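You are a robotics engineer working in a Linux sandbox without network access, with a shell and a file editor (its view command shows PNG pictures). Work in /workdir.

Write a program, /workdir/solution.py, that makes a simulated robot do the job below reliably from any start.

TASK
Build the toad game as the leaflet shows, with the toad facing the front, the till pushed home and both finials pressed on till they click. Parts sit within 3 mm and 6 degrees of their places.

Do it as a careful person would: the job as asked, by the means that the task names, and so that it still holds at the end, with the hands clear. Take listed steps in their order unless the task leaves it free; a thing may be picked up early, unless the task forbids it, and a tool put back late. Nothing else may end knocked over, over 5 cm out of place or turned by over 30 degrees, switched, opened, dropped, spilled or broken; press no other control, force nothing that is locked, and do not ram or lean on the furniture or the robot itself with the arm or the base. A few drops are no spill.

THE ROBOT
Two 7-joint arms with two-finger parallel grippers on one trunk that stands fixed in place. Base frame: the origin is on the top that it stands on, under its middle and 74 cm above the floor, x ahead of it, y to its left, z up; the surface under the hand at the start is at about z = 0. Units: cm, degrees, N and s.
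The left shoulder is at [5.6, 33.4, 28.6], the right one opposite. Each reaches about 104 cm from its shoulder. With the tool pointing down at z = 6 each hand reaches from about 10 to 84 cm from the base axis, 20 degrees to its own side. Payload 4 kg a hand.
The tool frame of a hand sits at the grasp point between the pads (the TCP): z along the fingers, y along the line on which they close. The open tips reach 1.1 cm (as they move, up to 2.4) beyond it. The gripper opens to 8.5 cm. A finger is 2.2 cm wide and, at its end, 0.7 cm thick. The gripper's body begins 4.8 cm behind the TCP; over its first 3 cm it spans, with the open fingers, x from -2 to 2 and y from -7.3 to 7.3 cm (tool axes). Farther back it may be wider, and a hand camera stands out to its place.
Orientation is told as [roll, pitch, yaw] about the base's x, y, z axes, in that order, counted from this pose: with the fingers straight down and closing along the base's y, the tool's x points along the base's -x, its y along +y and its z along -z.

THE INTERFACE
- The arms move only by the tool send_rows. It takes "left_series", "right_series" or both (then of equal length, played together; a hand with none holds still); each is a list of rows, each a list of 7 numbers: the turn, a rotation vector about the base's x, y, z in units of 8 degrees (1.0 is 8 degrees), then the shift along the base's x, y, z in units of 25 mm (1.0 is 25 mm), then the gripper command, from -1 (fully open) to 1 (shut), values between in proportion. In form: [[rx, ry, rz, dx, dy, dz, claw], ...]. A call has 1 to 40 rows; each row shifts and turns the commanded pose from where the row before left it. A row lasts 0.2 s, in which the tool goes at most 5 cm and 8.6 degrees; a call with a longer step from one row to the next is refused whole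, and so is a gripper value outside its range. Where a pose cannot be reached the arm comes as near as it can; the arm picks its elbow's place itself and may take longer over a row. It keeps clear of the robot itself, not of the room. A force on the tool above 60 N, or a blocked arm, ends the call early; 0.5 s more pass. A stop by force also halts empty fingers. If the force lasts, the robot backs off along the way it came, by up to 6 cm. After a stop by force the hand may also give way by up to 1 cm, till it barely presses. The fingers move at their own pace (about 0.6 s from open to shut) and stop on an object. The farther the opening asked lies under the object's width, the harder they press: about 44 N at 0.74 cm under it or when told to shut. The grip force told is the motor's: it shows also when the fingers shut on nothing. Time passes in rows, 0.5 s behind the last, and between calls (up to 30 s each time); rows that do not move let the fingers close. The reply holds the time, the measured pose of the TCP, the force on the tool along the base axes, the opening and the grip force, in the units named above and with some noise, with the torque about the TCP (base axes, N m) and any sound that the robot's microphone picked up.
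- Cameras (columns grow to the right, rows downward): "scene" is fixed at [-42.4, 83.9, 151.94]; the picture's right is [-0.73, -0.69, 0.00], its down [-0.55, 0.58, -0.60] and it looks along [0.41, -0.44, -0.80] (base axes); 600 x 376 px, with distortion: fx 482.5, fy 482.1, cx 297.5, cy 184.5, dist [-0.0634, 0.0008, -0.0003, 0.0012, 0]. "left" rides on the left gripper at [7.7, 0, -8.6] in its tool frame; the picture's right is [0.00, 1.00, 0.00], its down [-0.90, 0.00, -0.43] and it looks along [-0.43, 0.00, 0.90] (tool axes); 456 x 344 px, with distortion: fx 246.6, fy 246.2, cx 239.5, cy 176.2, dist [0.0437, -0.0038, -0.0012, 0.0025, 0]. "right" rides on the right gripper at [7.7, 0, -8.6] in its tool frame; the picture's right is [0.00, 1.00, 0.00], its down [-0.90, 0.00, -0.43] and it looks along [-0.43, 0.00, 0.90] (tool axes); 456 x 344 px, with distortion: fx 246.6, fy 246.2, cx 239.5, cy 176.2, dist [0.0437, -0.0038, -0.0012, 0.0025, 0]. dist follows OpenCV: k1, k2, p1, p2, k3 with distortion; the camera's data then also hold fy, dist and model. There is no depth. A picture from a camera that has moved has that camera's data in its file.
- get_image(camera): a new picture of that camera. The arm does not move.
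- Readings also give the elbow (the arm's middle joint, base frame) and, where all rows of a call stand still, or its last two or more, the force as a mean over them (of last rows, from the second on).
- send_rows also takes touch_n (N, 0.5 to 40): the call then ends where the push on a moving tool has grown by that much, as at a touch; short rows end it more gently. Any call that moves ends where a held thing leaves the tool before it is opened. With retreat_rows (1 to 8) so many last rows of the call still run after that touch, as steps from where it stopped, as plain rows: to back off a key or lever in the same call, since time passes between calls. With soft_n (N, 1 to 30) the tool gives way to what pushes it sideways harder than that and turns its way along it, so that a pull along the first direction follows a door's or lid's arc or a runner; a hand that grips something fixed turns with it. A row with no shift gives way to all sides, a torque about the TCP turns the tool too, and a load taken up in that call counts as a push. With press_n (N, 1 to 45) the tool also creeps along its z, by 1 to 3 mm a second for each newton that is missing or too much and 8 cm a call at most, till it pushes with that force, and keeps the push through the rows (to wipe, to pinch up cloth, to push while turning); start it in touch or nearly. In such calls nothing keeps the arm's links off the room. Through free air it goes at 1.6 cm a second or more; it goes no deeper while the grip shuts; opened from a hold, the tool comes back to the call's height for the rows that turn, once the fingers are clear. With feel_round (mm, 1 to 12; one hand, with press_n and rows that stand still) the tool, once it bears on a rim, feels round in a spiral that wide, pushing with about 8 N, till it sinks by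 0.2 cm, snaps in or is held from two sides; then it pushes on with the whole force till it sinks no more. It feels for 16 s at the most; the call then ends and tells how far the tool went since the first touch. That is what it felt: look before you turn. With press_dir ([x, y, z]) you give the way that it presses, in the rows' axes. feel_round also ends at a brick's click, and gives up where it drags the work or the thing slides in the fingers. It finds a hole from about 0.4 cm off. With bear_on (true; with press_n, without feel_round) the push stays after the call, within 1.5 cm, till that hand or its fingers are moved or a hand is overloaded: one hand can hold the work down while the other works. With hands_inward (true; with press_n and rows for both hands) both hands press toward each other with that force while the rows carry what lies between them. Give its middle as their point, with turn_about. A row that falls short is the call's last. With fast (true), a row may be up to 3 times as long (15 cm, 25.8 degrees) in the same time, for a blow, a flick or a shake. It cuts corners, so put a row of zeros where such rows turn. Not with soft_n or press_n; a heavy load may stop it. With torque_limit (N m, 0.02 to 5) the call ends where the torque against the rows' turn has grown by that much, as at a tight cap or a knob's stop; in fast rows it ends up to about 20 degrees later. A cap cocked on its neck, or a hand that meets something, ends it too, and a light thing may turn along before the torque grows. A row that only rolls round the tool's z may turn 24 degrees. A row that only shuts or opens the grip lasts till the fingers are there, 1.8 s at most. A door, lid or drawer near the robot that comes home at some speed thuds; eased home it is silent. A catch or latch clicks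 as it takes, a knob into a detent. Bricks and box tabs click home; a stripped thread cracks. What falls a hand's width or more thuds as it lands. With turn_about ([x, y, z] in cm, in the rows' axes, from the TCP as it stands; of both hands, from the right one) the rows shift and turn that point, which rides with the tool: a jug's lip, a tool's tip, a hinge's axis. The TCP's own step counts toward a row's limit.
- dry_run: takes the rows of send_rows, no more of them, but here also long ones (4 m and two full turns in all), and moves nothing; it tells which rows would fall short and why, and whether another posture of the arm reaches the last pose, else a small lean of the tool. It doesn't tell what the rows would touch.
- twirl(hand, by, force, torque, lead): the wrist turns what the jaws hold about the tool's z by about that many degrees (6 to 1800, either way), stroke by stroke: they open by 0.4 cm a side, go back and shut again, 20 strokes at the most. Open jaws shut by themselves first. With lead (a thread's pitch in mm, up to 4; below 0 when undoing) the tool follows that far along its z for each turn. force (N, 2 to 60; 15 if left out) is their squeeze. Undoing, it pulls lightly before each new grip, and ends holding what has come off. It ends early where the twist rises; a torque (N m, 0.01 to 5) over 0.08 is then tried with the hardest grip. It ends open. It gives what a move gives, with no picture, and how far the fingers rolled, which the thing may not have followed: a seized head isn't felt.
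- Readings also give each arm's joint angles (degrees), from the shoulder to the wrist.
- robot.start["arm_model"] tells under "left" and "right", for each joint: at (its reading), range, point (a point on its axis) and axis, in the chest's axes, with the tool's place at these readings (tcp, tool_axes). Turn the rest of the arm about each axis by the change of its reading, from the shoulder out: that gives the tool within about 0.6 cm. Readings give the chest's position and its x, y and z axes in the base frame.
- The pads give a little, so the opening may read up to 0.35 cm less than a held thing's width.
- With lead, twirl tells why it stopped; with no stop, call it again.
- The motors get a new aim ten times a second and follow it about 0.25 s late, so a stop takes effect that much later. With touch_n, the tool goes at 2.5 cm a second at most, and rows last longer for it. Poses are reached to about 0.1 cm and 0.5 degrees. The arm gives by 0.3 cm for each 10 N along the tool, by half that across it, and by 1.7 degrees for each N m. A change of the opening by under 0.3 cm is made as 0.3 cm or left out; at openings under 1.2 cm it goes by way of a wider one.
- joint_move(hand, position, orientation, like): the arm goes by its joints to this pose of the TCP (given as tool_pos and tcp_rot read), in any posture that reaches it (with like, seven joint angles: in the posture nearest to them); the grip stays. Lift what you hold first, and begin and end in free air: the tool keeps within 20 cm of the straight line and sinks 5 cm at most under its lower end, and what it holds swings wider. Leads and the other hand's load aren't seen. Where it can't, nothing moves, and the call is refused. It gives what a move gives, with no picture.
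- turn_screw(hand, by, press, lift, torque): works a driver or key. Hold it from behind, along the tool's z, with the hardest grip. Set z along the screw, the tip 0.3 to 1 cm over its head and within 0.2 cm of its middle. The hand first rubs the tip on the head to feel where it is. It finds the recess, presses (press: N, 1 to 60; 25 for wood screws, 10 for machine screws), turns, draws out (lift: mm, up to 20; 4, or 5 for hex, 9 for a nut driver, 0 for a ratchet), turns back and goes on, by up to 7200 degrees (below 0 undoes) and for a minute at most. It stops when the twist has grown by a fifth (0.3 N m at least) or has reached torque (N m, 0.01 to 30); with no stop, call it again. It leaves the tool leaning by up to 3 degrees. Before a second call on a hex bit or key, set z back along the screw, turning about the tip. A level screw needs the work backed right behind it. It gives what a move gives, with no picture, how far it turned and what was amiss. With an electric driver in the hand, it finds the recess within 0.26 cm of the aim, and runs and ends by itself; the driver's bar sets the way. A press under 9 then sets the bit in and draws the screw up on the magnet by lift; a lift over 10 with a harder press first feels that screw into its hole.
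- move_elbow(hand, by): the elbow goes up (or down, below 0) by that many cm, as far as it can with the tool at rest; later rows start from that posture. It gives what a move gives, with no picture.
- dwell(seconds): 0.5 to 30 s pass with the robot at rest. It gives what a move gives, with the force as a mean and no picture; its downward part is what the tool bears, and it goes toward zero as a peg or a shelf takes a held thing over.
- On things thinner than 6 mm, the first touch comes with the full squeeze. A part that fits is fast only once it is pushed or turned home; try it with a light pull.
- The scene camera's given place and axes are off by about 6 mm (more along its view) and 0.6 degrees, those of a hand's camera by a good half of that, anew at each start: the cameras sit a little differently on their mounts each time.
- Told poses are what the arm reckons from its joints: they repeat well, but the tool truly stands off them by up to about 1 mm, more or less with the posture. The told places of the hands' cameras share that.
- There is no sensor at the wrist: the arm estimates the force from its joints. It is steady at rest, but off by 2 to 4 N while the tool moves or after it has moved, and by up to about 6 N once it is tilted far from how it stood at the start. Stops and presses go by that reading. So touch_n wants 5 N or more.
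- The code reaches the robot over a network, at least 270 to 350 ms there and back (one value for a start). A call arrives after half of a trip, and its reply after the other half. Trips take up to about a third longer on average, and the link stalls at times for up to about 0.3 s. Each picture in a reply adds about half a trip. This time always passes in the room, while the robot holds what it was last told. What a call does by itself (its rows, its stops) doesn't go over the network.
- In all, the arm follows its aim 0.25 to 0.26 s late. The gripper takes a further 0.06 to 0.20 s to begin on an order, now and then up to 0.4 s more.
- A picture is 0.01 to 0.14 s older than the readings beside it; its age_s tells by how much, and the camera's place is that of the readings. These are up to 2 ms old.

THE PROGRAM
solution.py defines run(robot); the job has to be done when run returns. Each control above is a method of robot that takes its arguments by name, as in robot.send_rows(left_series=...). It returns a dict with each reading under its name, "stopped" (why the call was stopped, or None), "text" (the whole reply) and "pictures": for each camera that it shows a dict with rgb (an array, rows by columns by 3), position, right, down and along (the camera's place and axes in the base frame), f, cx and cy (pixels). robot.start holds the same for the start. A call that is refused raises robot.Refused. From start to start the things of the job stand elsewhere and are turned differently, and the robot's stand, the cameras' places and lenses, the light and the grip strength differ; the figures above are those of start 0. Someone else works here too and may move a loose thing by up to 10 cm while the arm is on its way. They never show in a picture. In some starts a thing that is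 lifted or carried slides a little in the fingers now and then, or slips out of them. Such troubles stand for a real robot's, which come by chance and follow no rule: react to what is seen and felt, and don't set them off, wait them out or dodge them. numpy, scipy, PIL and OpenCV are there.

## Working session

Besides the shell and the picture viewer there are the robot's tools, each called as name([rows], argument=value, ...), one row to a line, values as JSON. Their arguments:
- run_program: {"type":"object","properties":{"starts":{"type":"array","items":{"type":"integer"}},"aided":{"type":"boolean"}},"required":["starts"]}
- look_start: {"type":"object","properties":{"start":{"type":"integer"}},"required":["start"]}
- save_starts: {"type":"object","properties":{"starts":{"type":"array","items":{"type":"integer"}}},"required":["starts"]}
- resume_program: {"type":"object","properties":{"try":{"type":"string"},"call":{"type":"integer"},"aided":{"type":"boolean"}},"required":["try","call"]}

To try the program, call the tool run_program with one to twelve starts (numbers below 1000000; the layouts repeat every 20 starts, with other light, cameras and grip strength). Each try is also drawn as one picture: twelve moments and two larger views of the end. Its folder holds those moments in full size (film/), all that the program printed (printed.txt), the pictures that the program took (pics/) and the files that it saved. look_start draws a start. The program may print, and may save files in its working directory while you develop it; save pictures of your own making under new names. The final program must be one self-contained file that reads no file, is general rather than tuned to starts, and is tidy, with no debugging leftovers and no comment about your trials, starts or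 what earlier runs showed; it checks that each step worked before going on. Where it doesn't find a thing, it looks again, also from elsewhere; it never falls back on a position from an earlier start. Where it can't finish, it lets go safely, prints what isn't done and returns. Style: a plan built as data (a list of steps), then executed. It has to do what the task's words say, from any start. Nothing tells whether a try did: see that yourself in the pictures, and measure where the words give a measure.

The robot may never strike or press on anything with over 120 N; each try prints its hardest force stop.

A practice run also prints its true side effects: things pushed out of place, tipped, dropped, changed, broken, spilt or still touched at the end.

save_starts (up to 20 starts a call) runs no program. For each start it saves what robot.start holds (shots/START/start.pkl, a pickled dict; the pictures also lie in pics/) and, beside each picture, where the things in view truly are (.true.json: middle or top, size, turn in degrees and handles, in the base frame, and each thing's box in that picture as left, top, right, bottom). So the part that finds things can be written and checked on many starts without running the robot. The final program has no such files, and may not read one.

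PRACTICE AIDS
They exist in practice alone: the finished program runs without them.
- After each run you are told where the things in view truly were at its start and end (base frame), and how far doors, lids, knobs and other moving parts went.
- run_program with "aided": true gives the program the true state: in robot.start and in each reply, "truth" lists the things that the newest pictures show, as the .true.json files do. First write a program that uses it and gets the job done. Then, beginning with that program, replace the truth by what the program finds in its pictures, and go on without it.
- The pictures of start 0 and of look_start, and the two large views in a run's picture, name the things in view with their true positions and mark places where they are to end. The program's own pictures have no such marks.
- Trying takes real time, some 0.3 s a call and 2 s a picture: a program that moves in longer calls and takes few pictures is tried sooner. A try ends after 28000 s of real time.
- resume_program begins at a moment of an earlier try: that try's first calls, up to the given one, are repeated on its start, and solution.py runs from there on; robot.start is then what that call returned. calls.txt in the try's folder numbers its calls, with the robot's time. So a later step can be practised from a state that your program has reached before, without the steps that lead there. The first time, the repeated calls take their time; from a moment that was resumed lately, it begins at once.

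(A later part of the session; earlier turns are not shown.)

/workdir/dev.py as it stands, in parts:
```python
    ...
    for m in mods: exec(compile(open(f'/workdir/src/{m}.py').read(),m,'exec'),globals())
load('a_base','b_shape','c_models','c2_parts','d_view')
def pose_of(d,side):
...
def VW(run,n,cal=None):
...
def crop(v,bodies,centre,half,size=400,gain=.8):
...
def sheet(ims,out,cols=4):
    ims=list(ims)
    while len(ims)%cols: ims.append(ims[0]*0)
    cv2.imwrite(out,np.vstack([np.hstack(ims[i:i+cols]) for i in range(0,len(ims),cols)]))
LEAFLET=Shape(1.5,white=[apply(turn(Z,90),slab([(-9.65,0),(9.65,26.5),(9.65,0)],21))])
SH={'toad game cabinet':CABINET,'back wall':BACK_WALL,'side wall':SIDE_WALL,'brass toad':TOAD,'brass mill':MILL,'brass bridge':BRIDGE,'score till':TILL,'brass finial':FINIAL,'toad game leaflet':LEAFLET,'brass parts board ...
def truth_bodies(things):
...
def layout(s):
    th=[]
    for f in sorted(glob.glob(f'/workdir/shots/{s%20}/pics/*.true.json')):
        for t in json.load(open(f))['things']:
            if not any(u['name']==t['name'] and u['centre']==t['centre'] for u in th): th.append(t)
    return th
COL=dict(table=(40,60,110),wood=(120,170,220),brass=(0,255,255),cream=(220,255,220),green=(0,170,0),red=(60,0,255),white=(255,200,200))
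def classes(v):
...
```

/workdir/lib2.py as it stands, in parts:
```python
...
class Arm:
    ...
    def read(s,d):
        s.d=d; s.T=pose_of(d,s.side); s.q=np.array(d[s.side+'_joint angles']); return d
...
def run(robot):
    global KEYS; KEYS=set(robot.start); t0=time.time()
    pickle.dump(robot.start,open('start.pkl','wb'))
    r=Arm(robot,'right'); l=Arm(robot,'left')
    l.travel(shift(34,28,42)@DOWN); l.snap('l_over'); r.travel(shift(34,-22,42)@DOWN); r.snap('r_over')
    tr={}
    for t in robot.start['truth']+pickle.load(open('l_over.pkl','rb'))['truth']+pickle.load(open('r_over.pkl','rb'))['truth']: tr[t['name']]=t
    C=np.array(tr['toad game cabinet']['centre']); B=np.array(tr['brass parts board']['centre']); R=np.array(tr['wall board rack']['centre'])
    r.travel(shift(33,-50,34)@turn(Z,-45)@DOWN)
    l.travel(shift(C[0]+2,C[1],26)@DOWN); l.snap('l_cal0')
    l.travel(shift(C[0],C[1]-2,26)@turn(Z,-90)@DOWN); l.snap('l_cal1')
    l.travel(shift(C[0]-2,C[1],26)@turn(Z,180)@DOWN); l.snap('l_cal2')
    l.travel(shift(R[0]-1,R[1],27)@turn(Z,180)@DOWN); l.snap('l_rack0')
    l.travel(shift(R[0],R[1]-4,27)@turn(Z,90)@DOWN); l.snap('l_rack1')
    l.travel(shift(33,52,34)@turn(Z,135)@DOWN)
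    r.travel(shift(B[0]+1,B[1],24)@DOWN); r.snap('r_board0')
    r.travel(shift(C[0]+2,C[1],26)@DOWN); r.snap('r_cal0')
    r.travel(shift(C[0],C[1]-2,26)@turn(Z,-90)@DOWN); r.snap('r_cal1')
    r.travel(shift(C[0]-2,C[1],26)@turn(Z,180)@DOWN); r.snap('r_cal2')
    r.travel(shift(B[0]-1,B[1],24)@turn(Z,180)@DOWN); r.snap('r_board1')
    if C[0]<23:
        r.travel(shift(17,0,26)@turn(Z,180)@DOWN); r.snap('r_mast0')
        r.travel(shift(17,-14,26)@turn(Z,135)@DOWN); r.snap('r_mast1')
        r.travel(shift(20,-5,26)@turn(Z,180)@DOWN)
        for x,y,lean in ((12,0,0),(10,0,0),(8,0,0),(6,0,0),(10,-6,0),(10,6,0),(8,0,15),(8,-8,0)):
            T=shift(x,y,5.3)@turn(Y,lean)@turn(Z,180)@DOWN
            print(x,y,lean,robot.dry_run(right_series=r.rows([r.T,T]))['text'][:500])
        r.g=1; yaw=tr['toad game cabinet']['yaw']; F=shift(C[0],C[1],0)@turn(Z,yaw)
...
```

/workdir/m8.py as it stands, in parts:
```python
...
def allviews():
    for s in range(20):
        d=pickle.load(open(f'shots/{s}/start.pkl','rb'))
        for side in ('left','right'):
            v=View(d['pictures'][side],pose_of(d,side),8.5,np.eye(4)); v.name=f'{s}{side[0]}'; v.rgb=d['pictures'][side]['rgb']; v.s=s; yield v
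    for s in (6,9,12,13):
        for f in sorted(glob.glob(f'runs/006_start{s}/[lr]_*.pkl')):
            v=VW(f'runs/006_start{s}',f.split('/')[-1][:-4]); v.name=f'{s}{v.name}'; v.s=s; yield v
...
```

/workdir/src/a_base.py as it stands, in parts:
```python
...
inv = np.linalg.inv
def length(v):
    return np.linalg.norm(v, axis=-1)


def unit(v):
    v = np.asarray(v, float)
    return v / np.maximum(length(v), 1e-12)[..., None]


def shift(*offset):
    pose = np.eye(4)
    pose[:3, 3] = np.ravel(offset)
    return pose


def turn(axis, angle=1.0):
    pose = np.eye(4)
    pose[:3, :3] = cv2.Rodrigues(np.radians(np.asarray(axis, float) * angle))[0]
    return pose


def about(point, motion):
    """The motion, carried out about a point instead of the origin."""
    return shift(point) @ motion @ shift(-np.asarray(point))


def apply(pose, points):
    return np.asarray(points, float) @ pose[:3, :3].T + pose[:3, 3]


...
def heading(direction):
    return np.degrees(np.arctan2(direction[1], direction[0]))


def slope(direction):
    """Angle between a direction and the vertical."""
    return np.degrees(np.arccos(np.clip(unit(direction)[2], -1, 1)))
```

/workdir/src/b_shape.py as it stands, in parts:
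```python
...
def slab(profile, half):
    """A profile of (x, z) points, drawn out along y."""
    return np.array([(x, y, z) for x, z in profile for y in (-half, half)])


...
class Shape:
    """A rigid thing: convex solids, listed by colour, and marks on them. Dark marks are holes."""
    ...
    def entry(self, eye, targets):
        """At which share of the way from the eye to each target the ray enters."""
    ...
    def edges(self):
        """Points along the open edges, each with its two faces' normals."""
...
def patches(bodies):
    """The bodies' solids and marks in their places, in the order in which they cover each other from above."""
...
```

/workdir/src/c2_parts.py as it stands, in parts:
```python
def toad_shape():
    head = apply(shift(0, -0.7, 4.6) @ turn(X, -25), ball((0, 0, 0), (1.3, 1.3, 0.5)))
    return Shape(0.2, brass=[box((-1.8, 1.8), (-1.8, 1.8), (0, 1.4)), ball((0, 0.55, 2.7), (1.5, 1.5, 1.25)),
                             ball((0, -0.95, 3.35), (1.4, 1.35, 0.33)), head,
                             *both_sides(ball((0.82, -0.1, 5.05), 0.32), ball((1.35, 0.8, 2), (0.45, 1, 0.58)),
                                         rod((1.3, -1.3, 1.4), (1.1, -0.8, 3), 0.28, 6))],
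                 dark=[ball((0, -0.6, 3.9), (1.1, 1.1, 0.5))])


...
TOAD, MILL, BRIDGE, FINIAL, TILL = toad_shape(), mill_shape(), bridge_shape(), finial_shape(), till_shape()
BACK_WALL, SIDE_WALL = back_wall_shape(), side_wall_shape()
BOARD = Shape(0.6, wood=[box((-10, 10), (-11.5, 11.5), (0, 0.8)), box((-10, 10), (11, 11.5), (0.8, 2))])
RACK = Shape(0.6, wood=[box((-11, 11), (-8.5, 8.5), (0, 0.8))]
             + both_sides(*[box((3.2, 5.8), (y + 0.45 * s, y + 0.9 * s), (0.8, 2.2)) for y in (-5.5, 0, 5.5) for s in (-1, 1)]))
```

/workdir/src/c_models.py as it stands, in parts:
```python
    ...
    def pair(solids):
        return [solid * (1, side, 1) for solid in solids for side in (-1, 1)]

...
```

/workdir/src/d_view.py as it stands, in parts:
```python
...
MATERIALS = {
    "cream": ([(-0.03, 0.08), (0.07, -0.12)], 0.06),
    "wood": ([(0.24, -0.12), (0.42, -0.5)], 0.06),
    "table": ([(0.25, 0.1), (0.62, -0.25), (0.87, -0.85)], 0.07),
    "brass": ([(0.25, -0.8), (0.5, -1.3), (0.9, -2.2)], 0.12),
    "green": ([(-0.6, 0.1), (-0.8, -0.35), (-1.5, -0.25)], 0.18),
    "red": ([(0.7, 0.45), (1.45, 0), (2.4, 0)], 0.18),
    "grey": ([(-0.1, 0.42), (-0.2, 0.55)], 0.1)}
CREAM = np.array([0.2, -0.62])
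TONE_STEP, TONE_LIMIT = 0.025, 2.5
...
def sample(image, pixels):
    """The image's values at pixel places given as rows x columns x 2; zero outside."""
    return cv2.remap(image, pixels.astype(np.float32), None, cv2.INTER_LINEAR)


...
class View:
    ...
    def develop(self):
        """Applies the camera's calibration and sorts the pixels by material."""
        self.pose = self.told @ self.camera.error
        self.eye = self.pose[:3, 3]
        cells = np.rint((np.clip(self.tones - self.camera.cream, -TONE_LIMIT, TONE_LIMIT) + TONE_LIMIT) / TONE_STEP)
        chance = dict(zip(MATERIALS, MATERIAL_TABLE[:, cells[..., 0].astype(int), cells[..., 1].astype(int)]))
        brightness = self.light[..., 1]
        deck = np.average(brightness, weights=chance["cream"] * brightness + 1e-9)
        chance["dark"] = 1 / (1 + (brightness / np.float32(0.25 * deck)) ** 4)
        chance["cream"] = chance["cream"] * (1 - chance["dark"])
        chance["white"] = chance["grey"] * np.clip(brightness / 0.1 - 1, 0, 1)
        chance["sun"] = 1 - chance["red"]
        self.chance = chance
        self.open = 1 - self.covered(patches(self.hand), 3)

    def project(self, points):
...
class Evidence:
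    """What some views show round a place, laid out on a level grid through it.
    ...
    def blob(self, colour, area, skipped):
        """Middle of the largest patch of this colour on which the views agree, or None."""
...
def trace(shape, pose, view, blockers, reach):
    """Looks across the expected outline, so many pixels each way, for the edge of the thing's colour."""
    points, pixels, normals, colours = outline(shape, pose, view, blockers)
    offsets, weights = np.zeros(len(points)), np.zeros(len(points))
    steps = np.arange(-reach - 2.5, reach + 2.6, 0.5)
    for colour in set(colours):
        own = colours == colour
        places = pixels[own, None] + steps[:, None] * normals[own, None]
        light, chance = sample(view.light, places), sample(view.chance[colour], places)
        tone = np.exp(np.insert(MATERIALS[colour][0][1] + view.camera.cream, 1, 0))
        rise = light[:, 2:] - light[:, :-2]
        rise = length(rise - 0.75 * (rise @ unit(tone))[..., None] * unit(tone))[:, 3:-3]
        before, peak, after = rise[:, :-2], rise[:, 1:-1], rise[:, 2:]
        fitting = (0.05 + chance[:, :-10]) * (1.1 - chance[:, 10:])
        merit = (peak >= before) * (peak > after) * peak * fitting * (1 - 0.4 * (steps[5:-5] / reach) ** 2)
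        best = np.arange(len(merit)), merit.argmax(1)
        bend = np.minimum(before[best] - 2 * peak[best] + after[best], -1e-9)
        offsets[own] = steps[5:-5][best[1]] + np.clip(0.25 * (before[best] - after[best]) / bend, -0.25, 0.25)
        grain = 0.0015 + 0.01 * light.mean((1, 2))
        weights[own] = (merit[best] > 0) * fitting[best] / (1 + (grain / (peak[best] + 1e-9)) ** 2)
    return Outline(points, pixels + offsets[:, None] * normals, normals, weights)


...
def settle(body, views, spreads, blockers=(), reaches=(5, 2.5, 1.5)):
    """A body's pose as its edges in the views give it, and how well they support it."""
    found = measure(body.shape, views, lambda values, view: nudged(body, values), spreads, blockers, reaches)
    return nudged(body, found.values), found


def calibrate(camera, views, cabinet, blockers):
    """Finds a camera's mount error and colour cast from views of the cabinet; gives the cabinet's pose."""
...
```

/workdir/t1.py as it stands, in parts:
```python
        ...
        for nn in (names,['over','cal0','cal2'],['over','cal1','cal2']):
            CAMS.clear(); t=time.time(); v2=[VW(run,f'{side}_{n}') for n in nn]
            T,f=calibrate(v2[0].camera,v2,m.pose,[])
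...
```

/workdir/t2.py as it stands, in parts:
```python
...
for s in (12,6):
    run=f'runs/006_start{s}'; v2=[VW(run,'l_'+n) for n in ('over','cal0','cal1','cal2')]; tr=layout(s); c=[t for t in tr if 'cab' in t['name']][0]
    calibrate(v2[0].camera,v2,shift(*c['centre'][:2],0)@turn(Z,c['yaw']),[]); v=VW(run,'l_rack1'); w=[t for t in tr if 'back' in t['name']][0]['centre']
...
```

View /workdir/tmp/a.png

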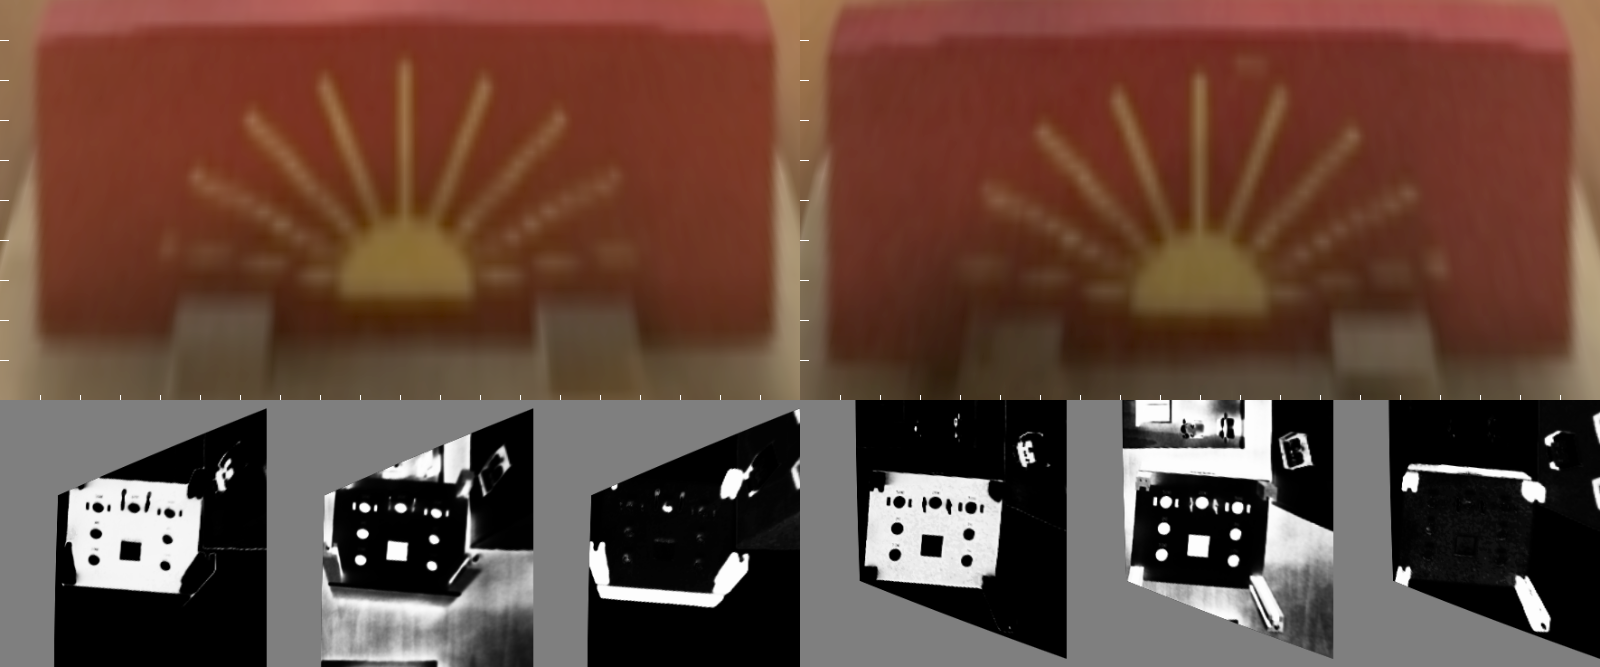

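```bash
cd /workdir; python - <<'E'
s=open('src/d_view.py').read()
s=s.replace('''"table": ([(0.25, 0.1), (0.62, -0.25), (0.87, -0.85)], 0.07),''','''"table": ([(0.3, 0.2), (0.68, -0.22), (0.87, -0.85)], 0.09),''')
s=s.replace('''"red": ([(0.7, 0.45), (1.45, 0), (2.4, 0)], 0.18),''','''"red": ([(1.0, 0.4), (1.5, 0), (2.4, 0)], 0.15),''')
s=s.replace('''        chance["white"] = chance["grey"] * np.clip(brightness / 0.1 - 1, 0, 1)
        chance["sun"] = 1 - chance["red"]
''','''        chance["paper"] = chance["grey"] * np.clip(brightness / 0.1 - 1, 0, 1)
        chance["tray"] = chance["wood"] + chance["brass"] + chance["red"]
''')
s=s.replace('''    "grey": (''','''    "grey": (''')
s=s.replace('''        tone = np.exp(np.insert(MATERIALS[colour][0][1] + view.camera.cream, 1, 0))''','''        tone = np.exp(np.insert(MATERIALS[LOOKS.get(colour, colour)][0][1] + view.camera.cream, 1, 0))''')
s=s.replace('''CREAM = np.array''','''LOOKS = {"tray": "wood", "paper": "grey"}
CREAM = np.array''')
open('src/d_view.py','w').write(s)
s=open('src/c2_parts.py').read()
s=s.replace('BOARD = Shape(0.6, wood=','BOARD = Shape(0.6, tray=').replace('RACK = Shape(0.6, wood=','RACK = Shape(0.6, tray=')
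s+='''LEAFLET = Shape(1.5, paper=[apply(turn(Z, 90), slab([(-9.65, 0), (9.65, 26.5), (9.65, 0)], 21))])
'''
s=s.replace("dark=[ball","grey=[ball")
s+='''

def resting(shape, rotation):
    """The pose in which a shape, so turned, stands on z = 0 with its middle over the origin."""
    middle = apply(rotation, shape.middle)
    return shift(-middle[0], -middle[1], -apply(rotation, shape.corners)[:, 2].min()) @ rotation


# rests: the ways it can lie, each with the range of headings that look different; the first is upright.
# twins: the turns that leave it looking the same.
Kind = namedtuple("Kind", "name shape colours rests twins")
SAME, HALF_TURN = np.eye(4), turn(Z, 180)
KINDS = {kind.name: kind for kind in [
    Kind("toad", TOAD, ["brass"], [(SAME, 360), (turn(X, -86), 360), (turn(X, 80), 360),
                                   (turn(Y, 90), 360), (turn(Y, -90), 360)], [SAME]),
    Kind("mill", MILL, ["brass"], [(SAME, 180)], [SAME, HALF_TURN]),
    Kind("bridge", BRIDGE, ["brass"], [(SAME, 180), (turn(X, 90), 360)], [SAME, HALF_TURN]),
    Kind("back wall", BACK_WALL, ["red"], [(SAME, 180), (turn(X, 90), 360)], [SAME]),
    Kind("side wall", SIDE_WALL, ["red"], [(SAME, 360), (turn(X, 90), 360), (turn(X, -90), 360)], [SAME]),
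    Kind("finial", FINIAL, ["brass"], [(SAME, 1), (turn(X, 101), 360)], [turn(Z, a) for a in range(0, 360, 30)]),
    Kind("till", TILL, ["red", "brass"], [(SAME, 360)], [SAME])]}
STOCK = {"toad": 1, "mill": 1, "bridge": 2, "back wall": 1, "side wall": 2, "finial": 2, "till": 1}


'''
open('src/c2_parts.py','w').write(s)
s=open('dev.py').read()
import re
s=re.sub(r"LEAFLET=Shape.*\n","",s).replace("'d_view')","'d_view','e_scene')").replace("white=(255,200,200)","paper=(255,200,200)")
open('dev.py','w').write(s)
E
cat > src/e_scene.py <<'E'
# ---------------------------------------------------------------------------
# What is on the table
# ---------------------------------------------------------------------------

class Thing:
    """A part or a piece of the furnishing, and where it was last seen."""

    def __init__(self, kind, pose):
        self.kind, self.shape, self.pose = kind, kind.shape, pose

    def __iter__(self):
        return iter((self.shape, self.pose))

    @property
    def middle(self):
        return apply(self.pose, self.shape.middle)


FURNISHING = [Kind("cabinet", CABINET, ["cream", "dark", "green"], [(SAME, 360)], [SAME]),
              Kind("board", BOARD, ["tray"], [(SAME, 180)], [SAME]),
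              Kind("rack", RACK, ["tray"], [(SAME, 180)], [SAME]),
              Kind("leaflet", LEAFLET, ["paper"], [(SAME, 360)], [SAME])]
LEVEL = np.array([1, 1, 0, 0, 0, 1])


def solids_of(bodies, above=-np.inf):
    return [patch for patch in patches(bodies) if patch.normal is None and patch.points[:, 2].max() > above]


def best_match(evidence, group, poses, colours, span):
    return max((evidence.match(group, pose, colours, span) for pose in poses), key=lambda match: match.score)


def sharpen(kind, group, match, views, solids, turns):
    """Searches finely round a rough match."""
    radius = kind.shape.radius
    for span in (0.3 * radius, 0.1 * radius):
        middle = apply(match.pose, kind.shape.middle)
        evidence = Evidence(views, solids, middle, 2 * radius, min(0.25, radius / 22))
        poses = [about(middle, turn(Z, angle)) @ match.pose for angle in turns]
        match, turns = best_match(evidence, group, poses, kind.colours, span), np.divide(turns, 3)
    return match


def sun_contrast(pose, views, blockers):
    """How much yellower than the wall between them the sun's rays are; None if that face isn't seen."""
    spokes = [(r * np.cos(a), -0.4, 1.3 + r * np.sin(a))
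              for r in np.linspace(2.5, 5.5, 7) for a in np.radians(np.arange(60, 121, 10))]
    points, on_ray = apply(pose, spokes), np.arange(len(spokes)) % 7 % 2 == 1
    contrasts = []
    for view in views:
        pixels = view.project(points)[None]
        seen = sample(view.open, pixels)[0] > 0.99
        for shape, place in blockers:
            seen &= shape.entry(apply(inv(place), view.eye), apply(inv(place), points)) > 1
        if -unit(view.eye - points[0]) @ pose[:3, 1] > 0.2 and seen.mean() > 0.5:
            redness = sample(view.tones, pixels)[0, :, 0]
            contrasts.append(np.mean(redness[seen & ~on_ray]) - np.mean(redness[seen & on_ray]))
    return max(contrasts, default=None)


class Scene:
    """The furnishing, the loose parts and the parts already fitted to the cabinet."""

    def __init__(self):
        self.furnishing, self.loose, self.fitted = {}, [], []

    @property
    def cabinet(self):
        return self.furnishing["cabinet"].pose

    def game(self):
        """The cabinet and what is fitted to it, in the cabinet's frame."""
        return [Body(CABINET, SAME)] + [Body(*part) for part in self.fitted]

    def bodies(self, *without):
        things = [thing for thing in [*self.furnishing.values(), *self.loose] if thing not in without]
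        return [Body(*thing) for thing in things] + [
            Body(part.shape, self.cabinet @ part.pose) for part in self.fitted if part not in without]

    def ground(self, point):
        """Height of what a part would stand on here."""
        tops = [0.0]
        for name, top in ("board", 0.8), ("rack", 0.8), ("cabinet", DECK):
            if name in self.furnishing:
                shape, pose = self.furnishing[name]
                if np.all(np.abs(apply(inv(pose), point)[:2]) < shape.corners.max(0)[:2]):
                    tops.append(top)
        return max(tops)

    def missing(self):
        known = [part.kind.name for part in self.loose + self.fitted]
        return [kind for name, kind in KINDS.items() if known.count(name) < STOCK[name]]

    def agreement(self, thing, views, span=0.5):
        """How well the views bear out that a thing is still where it was."""
        radius, foot = thing.shape.radius, apply(thing.pose, thing.shape.corners)[:, 2].min()
        is_cabinet = thing.shape is CABINET
        others = solids_of(self.bodies(thing, *(self.fitted if is_cabinet else ())), foot + 1)
        evidence = Evidence(views, others, thing.middle, 2 * radius, min(0.25, radius / 22))
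        return evidence.match(self.game() if is_cabinet else [Body(thing.shape, SAME)], thing.pose,
                              thing.kind.colours, span)

    def find_furnishing(self, kind, views):
        """Searches the whole table for the cabinet, a tray or the leaflet."""
        old = self.furnishing.get(kind.name)
        group = self.game() if kind.shape is CABINET else [Body(kind.shape, SAME)]
        solids = solids_of(self.bodies(old, *(self.fitted if kind.shape is CABINET else ())), 0.5 if kind.shape is not CABINET else DECK)
        x = 58 if kind.shape is LEAFLET else 33
        evidence = Evidence(views, solids, (x, 0, kind.shape.middle[2]), (50, 80), 0.7)
        poses = [shift(x, 0, 0) @ turn(Z, angle) for angle in range(0, kind.rests[0][1], 10)]
        match = best_match(evidence, group, poses, kind.colours, (20, 50))
        flips = [match, match._replace(pose=match.pose @ HALF_TURN)][:1 + (kind.shape is CABINET)]
        match = max((sharpen(kind, group, flip, views, solids, (-6, -3, 0, 3, 6)) for flip in flips),
                    key=lambda flip: flip.score)
        if DEBUG: print(kind.name, np.round(match[:3], 2))
        if match.share > 0.25 and match.seen > 0.3:
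            self.furnishing[kind.name] = Thing(kind, match.pose)
        return kind.name in self.furnishing

    def find_parts(self, views, around, half):
        """Searches round a place for the parts whose whereabouts aren't known."""
        for colour, level in itertools.product(("red", "brass"), (0, DECK)):
            tried = []
            while len(tried) < 12 and (kinds := [kind for kind in self.missing() if kind.colours[0] == colour]):
                solids = solids_of(self.bodies(), level + 1) + solids_of(self.loose)
                place = Evidence(views, solids, (*around[:2], level + 2), half, 0.25).blob(colour, 1, tried)
                if place is None:
                    break
                ground = self.ground(place)
                if abs(ground - level) > 1 or not self.identify(kinds, views, solids, place * (1, 1, 0) + ground * Z):
                    tried.append(place)

    def identify(self, kinds, views, solids, place):
        """Adds the part that explains the pixels at a place best, if any does."""
        rough = []
        for kind in kinds:
            radius = kind.shape.radius
            for rotation, period in kind.rests:
                rest = resting(kind.shape, rotation)
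                evidence = Evidence(views, solids, place + apply(rest, kind.shape.middle), 2.5 * radius + 2, radius / 14)
                poses = [shift(place) @ turn(Z, angle) @ rest for angle in range(0, period, 15)]
                rough.append((best_match(evidence, [Body(kind.shape, SAME)], poses, kind.colours, 2 + radius / 4), kind))
        rough.sort(key=lambda pair: -pair[0].score)
        fine = [(sharpen(kind, [Body(kind.shape, SAME)], match, views, solids, (-10, -5, 0, 5, 10)), kind)
                for match, kind in rough[:3]]
        match, kind = max(fine, key=lambda pair: pair[0].score)
        if DEBUG: print(place.round(1), [(k.name, round(slope(m.pose[:3, 2])), *np.round(m[:3], 2).tolist()) for m, k in fine])
        if match.share < 0.4 or match.seen < 0.8:
            return False
        self.loose.append(Thing(kind, match.pose))
        return True

    def refine(self, thing, views, loose=1.0):
        """Brings a thing's pose in line with its edges."""
        upright = slope(thing.pose[:3, 2]) < 5
        spreads = np.array([0.4, 0.4, 0.03, 0.3, 0.3, 6] if upright else [0.4, 0.4, 0.12, 4, 4, 8])
        thing.pose, found = settle(thing, views, spreads, self.bodies(thing))
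        return found


E
cat > t3.py <<'E'
from dev import *
import dev; dev.DEBUG=len(sys.argv)>2
def err(th,tr):
    c=[t for t in tr if th.kind.name in t['name'].replace('toad game','').replace('wall board','')]; t=min(c,key=lambda t:length(th.middle-t['centre']))
    return f"{th.kind.name:10s} d {(th.middle-t['centre']).round(2)} yaw {heading(th.pose[:3,0]):7.1f} true {t['yaw']} tilt {slope(th.pose[:3,2]):.1f} {t['tilt']}"
ims=[]
for s in eval(sys.argv[1]):
    run=f'runs/006_start{s}'; tr=layout(s); sc=Scene(); t0=time.time()
    V={n[:-4].split('/')[-1]:None for n in glob.glob(run+'/[lr]_*.pkl')}; V={n:VW(run,n) for n in V}
    over=[V['l_over'],V['r_over']]
    sc.find_furnishing(FURNISHING[0],over)
    for side in 'lr':
        T,f=calibrate(V[side+'_over'].camera,[V[f'{side}_{n}'] for n in ('over','cal1','cal2')],sc.cabinet,[]); sc.furnishing['cabinet'].pose=T
    for v in V.values(): v.develop()
    t1=time.time()
    for k in FURNISHING[1:]: sc.find_furnishing(k,over)
    t2=time.time()
    bv=[V[n] for n in ('r_over','r_board0','r_board1')]; rv=[V[n] for n in ('l_over','l_rack0','l_rack1')]
    sc.find_parts(bv,sc.furnishing['board'].middle,22); nb=list(sc.loose)
    for p in nb: f=sc.refine(p,bv); p.f=f
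    t3=time.time()
    sc.find_parts(rv,sc.furnishing['rack'].middle,22)
    for p in sc.loose[len(nb):]: p.f=sc.refine(p,rv)
    print('start',s,np.diff([t0,t1,t2,t3,time.time()]).round(1))
    for p in sc.loose: print('  ',err(p,tr),round(p.f.support,2),np.round(sc.agreement(p,bv if p in nb else rv)[1:3],2))
    b=sc.furnishing['board']; print([settle(Body(BOARD,b.pose@f),bv,(.5,.5,0,0,0,2),sc.bodies(b))[1].support.round(2) for f in (SAME,HALF_TURN)])
    for n,vs in (('board',bv),('rack',rv),('leaflet',over)): sc.refine(sc.furnishing[n],vs)
    for p in sc.furnishing.values(): print('  ',err(p,tr))
    w=[p for p in sc.loose if p.kind.name=='back wall'][0]; print([sun_contrast(w.pose@f,rv,sc.bodies(w)) for f in (SAME,HALF_TURN)])
    ims+=[crop(v,sc.bodies(),sc.furnishing[n].middle,14,600) for v,n in ((bv[1],'board'),(bv[2],'board'),(rv[2],'rack'))]
sheet(ims,'tmp/a.png',3)
E
rm -f tmp/a.png; python t3.py 9,12 1
```

```text
cabinet [609.58   0.67   1.91]
board [363.     0.7    1.06]
rack [211.71   0.56   0.97]
leaflet [1.16357e+03 6.00000e-01 8.20000e-01]
[ 20.7 -22.3   0.8] [('till', 0, 11.88, 0.21, 1.98), ('side wall', 0, -15.72, -0.71, 1.11), ('back wall', 0, -27.75, -0.81, 1.07)]
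[ 31.4 -15.8   0.8] [('toad', 0, 27.53, 0.57, 2.89), ('mill', 0, 25.12, 0.77, 2.87), ('bridge', 0, 19.64, 0.82, 2.71)]
[ 31.9 -28.9   0.8] [('bridge', 0, 14.46, 0.57, 2.85), ('finial', 101, 10.71, 0.52, 2.86), ('finial', 0, 8.86, 0.53, 2.78)]
[ 37.8 -26.3   0.8] [('finial', 101, 14.46, 0.7, 2.73), ('finial', 0, 10.55, 0.61, 2.52), ('bridge', 0, 6.71, 0.26, 2.59)]
[ 38.1 -15.9   0.8] [('finial', 101, 11.85, 0.58, 2.77), ('mill', 0, 11.8, 0.34, 2.66), ('bridge', 0, 9.07, 0.35, 2.56)]
[ 37.6 -30.8   0.8] [('bridge', 0, 2.09, 0.08, 2.63), ('mill', 0, 1.49, 0.04, 2.69), ('bridge', 90, -1.36, -0.05, 2.45)]
[ 33.4 -23.    0.8] [('bridge', 0, 17.24, 0.71, 2.67), ('mill', 0, 9.92, 0.31, 2.74), ('bridge', 90, 0.79, 0.03, 2.63)]
[ 19.2 -22.    0.8] [('mill', 0, -5.32, -0.42, 1.07)]
[29.1 35.3  0.8] [('back wall', 0, 111.09, 0.66, 1.6), ('side wall', 0, 70.08, 0.73, 1.58), ('till', 0, 30.22, 0.49, 1.95)]
[29.1 29.1  0.8] [('side wall', 0, 52.73, 0.89, 1.35), ('till', 0, 18.45, 0.43, 1.67), ('side wall', 90, -49.82, -0.27, 1.97)]
[28.9 23.5  0.8] [('side wall', 0, 37.59, 0.62, 1.92), ('till', 0, 13.67, 0.33, 2.19), ('side wall', 90, -92.11, -0.46, 2.17)]
start 9 [1.3 0.5 4.1 1.9]
   toad       d [-0.08 -0.01 -0.02] yaw   -85.5 true -90.0 tilt 0.0 0 0.4 [0.56 2.87]
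   bridge     d [-0.01 -0.05 -0.  ] yaw    -0.5 true 0.0 tilt 0.1 0 0.71 [0.57 2.82]
   finial     d [ 0.03 -0.02 -0.18] yaw   -67.6 true -159.0 tilt 99.2 101 0.58 [0.69 2.71]
   finial     d [ 0.26 10.47 -0.07] yaw     9.3 true -159.0 tilt 98.2 101 0.4 [0.58 2.85]
   bridge     d [-0.05 -0.03  0.  ] yaw   109.3 true 108.0 tilt 0.1 0 0.74 [0.72 2.67]
   back wall  d [-0.1   0.1  -0.06] yaw     0.1 true 0.0 tilt 0.5 0 0.9 [0.66 1.59]
   side wall  d [-0.08  0.08 -0.02] yaw     0.1 true 0.0 tilt 0.2 0 0.99 [0.86 1.33]
   side wall  d [-0.11  0.08 -0.02] yaw    -0.0 true 0.0 tilt 0.1 0 0.87 [0.63 1.91]
[np.float64(0.83), np.float64(0.84)]
   cabinet    d [-0.02 -0.02  0.  ] yaw     4.6 true 5.0 tilt 0.0 0
   board      d [-0.03 -0.02 -0.08] yaw    90.0 true -90.0 tilt 0.1 0
   rack       d [-0.17  0.12 -0.06] yaw     0.2 true -90.0 tilt 0.3 0
   leaflet    d [ 0.21  0.18 -0.04] yaw   -88.9 true -89.0 tilt 0.3 0
[np.float32(0.8528925), None]
cabinet [341.59   0.65   1.13]
board [429.72   0.86   1.02]
rack [269.92   0.64   1.07]
leaflet [1.18304e+03 6.20000e-01 8.10000e-01]
[ 21.  -26.3   0.8] [('till', 0, 12.78, 0.23, 1.78), ('side wall', 0, -17.22, -0.73, 0.96), ('back wall', 0, -30.09, -0.82, 0.9)]
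[ 32.  -21.4   0.8] [('toad', 0, 37.84, 0.77, 2.89), ('mill', 0, 28.42, 0.88, 2.68), ('toad', 90, 27.61, 0.44, 2.79)]
[ 38.3 -22.1   0.8] [('mill', 0, 30.42, 0.89, 2.6), ('finial', 101, 21.56, 0.97, 2.76), ('bridge', 0, 20.22, 0.77, 2.44)]
[ 31.3 -34.1   0.8] [('bridge', 0, 19.89, 0.77, 2.96), ('finial', 101, 15.15, 0.71, 2.79), ('finial', 0, 10.33, 0.61, 2.91)]
[ 38.8 -32.3   0.8] [('finial', 101, 17.6, 0.85, 2.72), ('finial', 0, 11.02, 0.62, 2.54), ('bridge', 0, 5.22, 0.2, 2.56)]
[ 37.6 -27.    0.8] [('finial', 101, 17.42, 0.82, 2.7), ('finial', 0, 12.71, 0.75, 2.52), ('bridge', 0, 9.5, 0.4, 2.61)]
[ 32.7 -28.8   0.8] [('bridge', 0, 11.37, 0.5, 2.93), ('bridge', 90, -2.62, -0.1, 2.71)]
[29.  24.1  0.8] [('back wall', 0, 92.5, 0.58, 1.43), ('side wall', 0, 42.16, 0.67, 1.35), ('till', 0, 14.59, 0.36, 1.72)]
[29.  24.1  0.8] [('side wall', 0, 42.16, 0.67, 1.35), ('till', 0, 14.59, 0.36, 1.72), ('side wall', 90, -79.98, -0.42, 2.1)]
[29.4 18.3  0.8] [('till', 0, 7.5, 0.16, 2.26), ('side wall', 0, 27.51, 0.42, 2.07), ('side wall', 90, -94.66, -0.49, 2.11)]
start 12 [1.3 0.5 3.  1.9]
   toad       d [ 0.04  0.04 -0.01] yaw   -95.3 true -96.0 tilt 0.1 0 0.44 [0.76 2.87]
   mill       d [ 0.03  0.02 -0.  ] yaw    84.9 true -96.0 tilt 0.0 45 0.61 [0.89 2.61]
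   bridge     d [ 0.05  0.03 -0.  ] yaw    -5.9 true -6.0 tilt 0.1 0 0.87 [0.78 2.9 ]
   finial     d [-0.01  0.01 -0.03] yaw   164.0 true -11.0 tilt 97.8 101 0.64 [0.87 2.77]
   finial     d [-0.02  0.02  0.09] yaw   -98.0 true 132.0 tilt 102.7 101 0.7 [0.82 2.71]
   bridge     d [-0.04 -0.    0.  ] yaw    -5.0 true -6.0 tilt 0.1 0 0.68 [0.49 2.93]
   back wall  d [ 0.07  0.18 -0.08] yaw    -0.1 true 0.0 tilt 0.3 0 0.97 [0.61 1.43]
   side wall  d [ 0.06  0.11 -0.03] yaw    -0.1 true 0.0 tilt 0.2 0 0.91 [0.65 1.35]
   side wall  d [ 0.08  0.12 -0.02] yaw     0.1 true 0.0 tilt 0.4 0 0.96 [0.41 2.09]
[np.float64(0.84), np.float64(0.82)]
   cabinet    d [-0.03  0.08  0.  ] yaw   -91.9 true -92.0 tilt 0.0 0
   board      d [ 0.16  0.   -0.07] yaw    84.4 true -96.0 tilt 0.2 0Traceback (most recent call last):
  File "/workdir/t3.py", line 28, in <module>
    for p in sc.furnishing.values(): print('  ',err(p,tr))
                                                ~~~^^^^^^
  File "/workdir/t3.py", line 4, in err
    c=[t for t in tr if th.kind.name in t['name'].replace('toad game','').replace('wall board','')]; t=min(c,key=lambda t:length(th.middle-t['centre']))
                                                                                                       ~~~^^^^^^^^^^^^^^^^^^^^^^^^^^^^^^^^^^^^^^^^^^^^^^
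ValueError: min() iterable argument is empty
```

```bash
cd /workdir; ls; wc -l src/*.py; cat src/a_base.py src/b_shape.py
```

```text
dev.py
ex1.py
geo.py
lib0.py
lib1.py
lib2.py
m1.py
m2.py
m3.py
m4.py
m5.py
m6.py
m7.py
m8.py
m9.py
pics
runs
shots
solution.py
src
start0
t1.py
t2.py
t3.py
t_kin.py
tmp
viz.py
   85 src/a_base.py
  128 src/b_shape.py
   73 src/c2_parts.py
   61 src/c_models.py
  299 src/d_view.py
  161 src/e_scene.py
   76 src/k_kin.py
  883 total
"""Builds the toad game (sapo) with a two-armed robot.

Lengths are in cm, angles in degrees, forces in N; poses are 4 x 4 matrices.
"""
import itertools
from collections import namedtuple
from functools import cached_property, lru_cache

import cv2
import numpy as np
from scipy import ndimage
from scipy.spatial import ConvexHull
from scipy.spatial.transform import Rotation

# ---------------------------------------------------------------------------
# Poses
# ---------------------------------------------------------------------------

X, Y, Z = np.eye(3)
DOWN = np.diag([-1.0, 1.0, -1.0, 1.0])      # the tool with its fingers straight down
inv = np.linalg.inv


def length(v):
    return np.linalg.norm(v, axis=-1)


def unit(v):
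    v = np.asarray(v, float)
    return v / np.maximum(length(v), 1e-12)[..., None]


def shift(*offset):
    pose = np.eye(4)
    pose[:3, 3] = np.ravel(offset)
    return pose


def turn(axis, angle=1.0):
    pose = np.eye(4)
    pose[:3, :3] = cv2.Rodrigues(np.radians(np.asarray(axis, float) * angle))[0]
    return pose


def about(point, motion):
    """The motion, carried out about a point instead of the origin."""
    return shift(point) @ motion @ shift(-np.asarray(point))


def apply(pose, points):
    return np.asarray(points, float) @ pose[:3, :3].T + pose[:3, 3]


def rotvec(pose):
    return Rotation.from_matrix(pose[:3, :3]).as_rotvec(degrees=True)


def apart(a, b):
    """Distance and angle between two poses."""
    return length(a[:3, 3] - b[:3, 3]), length(rotvec(inv(a) @ b))


def blend(a, b, share):
    pose = turn(rotvec(b @ inv(a)), share) @ a
    pose[:3, 3] = a[:3, 3] + share * (b[:3, 3] - a[:3, 3])
    return pose


def align(a, b):
    """The least turn that takes direction a to direction b."""
    axis = np.cross(unit(a), unit(b))
    if length(axis) < 1e-8:
        return np.eye(4) if np.dot(a, b) > 0 else turn(unit(np.cross(a, [0.3, 0.5, 0.8])), 180)
    return turn(unit(axis), np.degrees(np.arctan2(length(axis), unit(a) @ unit(b))))


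def heading(direction):
    return np.degrees(np.arctan2(direction[1], direction[0]))


def slope(direction):
    """Angle between a direction and the vertical."""
    return np.degrees(np.arccos(np.clip(unit(direction)[2], -1, 1)))


# ---------------------------------------------------------------------------
# Shapes
# ---------------------------------------------------------------------------

def box(xs, ys, zs):
    return np.array(list(itertools.product(xs, ys, zs)), float)


def slab(profile, half):
    """A profile of (x, z) points, drawn out along y."""
    return np.array([(x, y, z) for x, z in profile for y in (-half, half)])


def lathe(profile, sides=16):
    """A profile of (radius, z) points, swept round z."""
    angles = np.linspace(0, 2 * np.pi, sides, endpoint=False)
    grow = 1 + (1 - np.cos(np.pi / sides)) * 2 / 3
    return np.array([(r * grow * np.cos(a), r * grow * np.sin(a), z) for r, z in profile for a in angles])


def ball(middle, radii, sides=14):
    angles = np.linspace(0, np.pi, sides // 2, endpoint=False) + np.pi / sides
    grow = 1 + (1 - np.cos(np.pi / sides)) * 2 / 3
    return lathe(grow * np.c_[np.sin(angles), np.cos(angles)], sides) * radii + middle


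def rod(start, end, radius, sides=10):
    axis = np.subtract(end, start)
    return apply(shift(start) @ align(Z, axis), lathe([(radius, 0), (radius, length(axis))], sides))


def both_sides(*solids):
    return [solid * (side, 1, 1) for solid in solids for side in (-1, 1)]


Body = namedtuple("Body", "shape pose")
Patch = namedtuple("Patch", "colour points normal")
Edges = namedtuple("Edges", "points tangents first second colours")


def mark(colour, outline):
    """A flat patch on a face, its outline counter-clockwise as seen from outside."""
    outline = np.array(outline, float)
    return Patch(colour, outline, unit(np.cross(outline[1] - outline[0], outline[2] - outline[1])))


class Shape:
    """A rigid thing: convex solids, listed by colour, and marks on them. Dark marks are holes."""

    def __init__(self, spacing, marks=(), **solids):
        self.spacing, self.marks = spacing, list(marks)
        self.hulls = [ConvexHull(solid) for group in solids.values() for solid in group]
        colours = [colour for colour, group in solids.items() for _ in group]
        self.solids = [Patch(colour, hull.points[hull.vertices], None) for colour, hull in zip(colours, self.hulls)]
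        planes = [np.unique(hull.equations.round(5), axis=0) for hull in self.hulls]
        self.planes = np.vstack(planes)
        self.starts = np.cumsum([0] + [len(p) for p in planes[:-1]])
        self.corners = np.vstack([solid.points for solid in self.solids])
        self.middle = (self.corners.min(0) + self.corners.max(0)) / 2
        self.radius = length(self.corners - self.middle).max()

    def distance(self, points):
        """A lower bound of each point's distance, below zero inside."""
        heights = points @ self.planes[:, :3].T + self.planes[:, 3]
        return np.maximum.reduceat(heights, self.starts, axis=1).min(1)

    def entry(self, eye, targets):
        """At which share of the way from the eye to each target the ray enters."""
        shares = np.full(len(targets), np.inf)
        near = length(np.cross(unit(targets - eye), self.middle - eye)) < self.radius
        if near.any():
            rates = ((targets[near] - eye) @ self.planes[:, :3].T + 1e-12).astype(np.float32)
            cuts = -(self.planes[:, :3] @ eye + self.planes[:, 3]).astype(np.float32) / rates
            enter = np.maximum.reduceat(np.where(rates < 0, cuts, -np.inf), self.starts, axis=1)
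            leave = np.minimum.reduceat(np.where(rates > 0, cuts, np.inf), self.starts, axis=1)
            shares[near] = np.where((enter < leave) & (enter > 0), enter, np.inf).min(1)
        return shares

    def along(self, start, end, first, second, colour):
        count = max(1, round(length(end - start) / self.spacing))
        return [(start + share * (end - start), unit(end - start), first, second, colour)
                for share in (np.arange(count) + 0.5) / count]

    @cached_property
    def edges(self):
        """Points along the open edges, each with its two faces' normals."""
        rims, rows = [], []
        for hole in self.marks:
            if hole.colour == "dark":
                for start, end in zip(hole.points, np.roll(hole.points, -1, 0)):
                    rims += self.along(start, end, hole.normal, np.cross(hole.normal, unit(end - start)), "cream")
        for hull, solid in zip(self.hulls, self.solids):
            normals = hull.equations[:, :3]
            for face, neighbours in enumerate(hull.neighbors):
                for corner, other in enumerate(neighbours):
                    if other > face and normals[face] @ normals[other] < 0.99999:
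                        start, end = hull.points[np.delete(hull.simplices[face], corner)]
                        rows += self.along(start, end, normals[face], normals[other], solid.colour)
        edges = Edges(*map(np.array, zip(*rims, *rows)))
        ways = edges.first + edges.second, edges.first - edges.second, edges.second - edges.first
        keep = np.all([self.distance(edges.points + 0.02 * unit(way)) > -0.001 for way in ways], axis=0)
        keep[:len(rims)] = True
        return Edges(*(column[keep] for column in edges))

    @cached_property
    def skin(self):
        """Points spread over the surface."""
        points = [self.corners]
        for hull in self.hulls:
            for triangle in hull.points[hull.simplices]:
                steps = int(np.ceil(length(triangle - np.roll(triangle, 1, 0)).max() / self.spacing))
                i, j = np.triu_indices(steps + 1)
                points.append(np.c_[i, j - i, steps - j] @ triangle / steps)
        points = np.vstack(points)
        points = points[np.unique(np.round(points / self.spacing), axis=0, return_index=True)[1]]
        return points[self.distance(points) > -0.05]


def patches(bodies):
    """The bodies' solids and marks in their places, in the order in which they cover each other from above."""
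    placed = []
    for shape, pose in bodies:
        solids = [solid._replace(points=apply(pose, solid.points)) for solid in shape.solids]
        placed += sorted(solids, key=lambda solid: solid.points[:, 2].max())
        placed += [Patch(colour, apply(pose, points), pose[:3, :3] @ normal) for colour, points, normal in shape.marks]
    return placed
```

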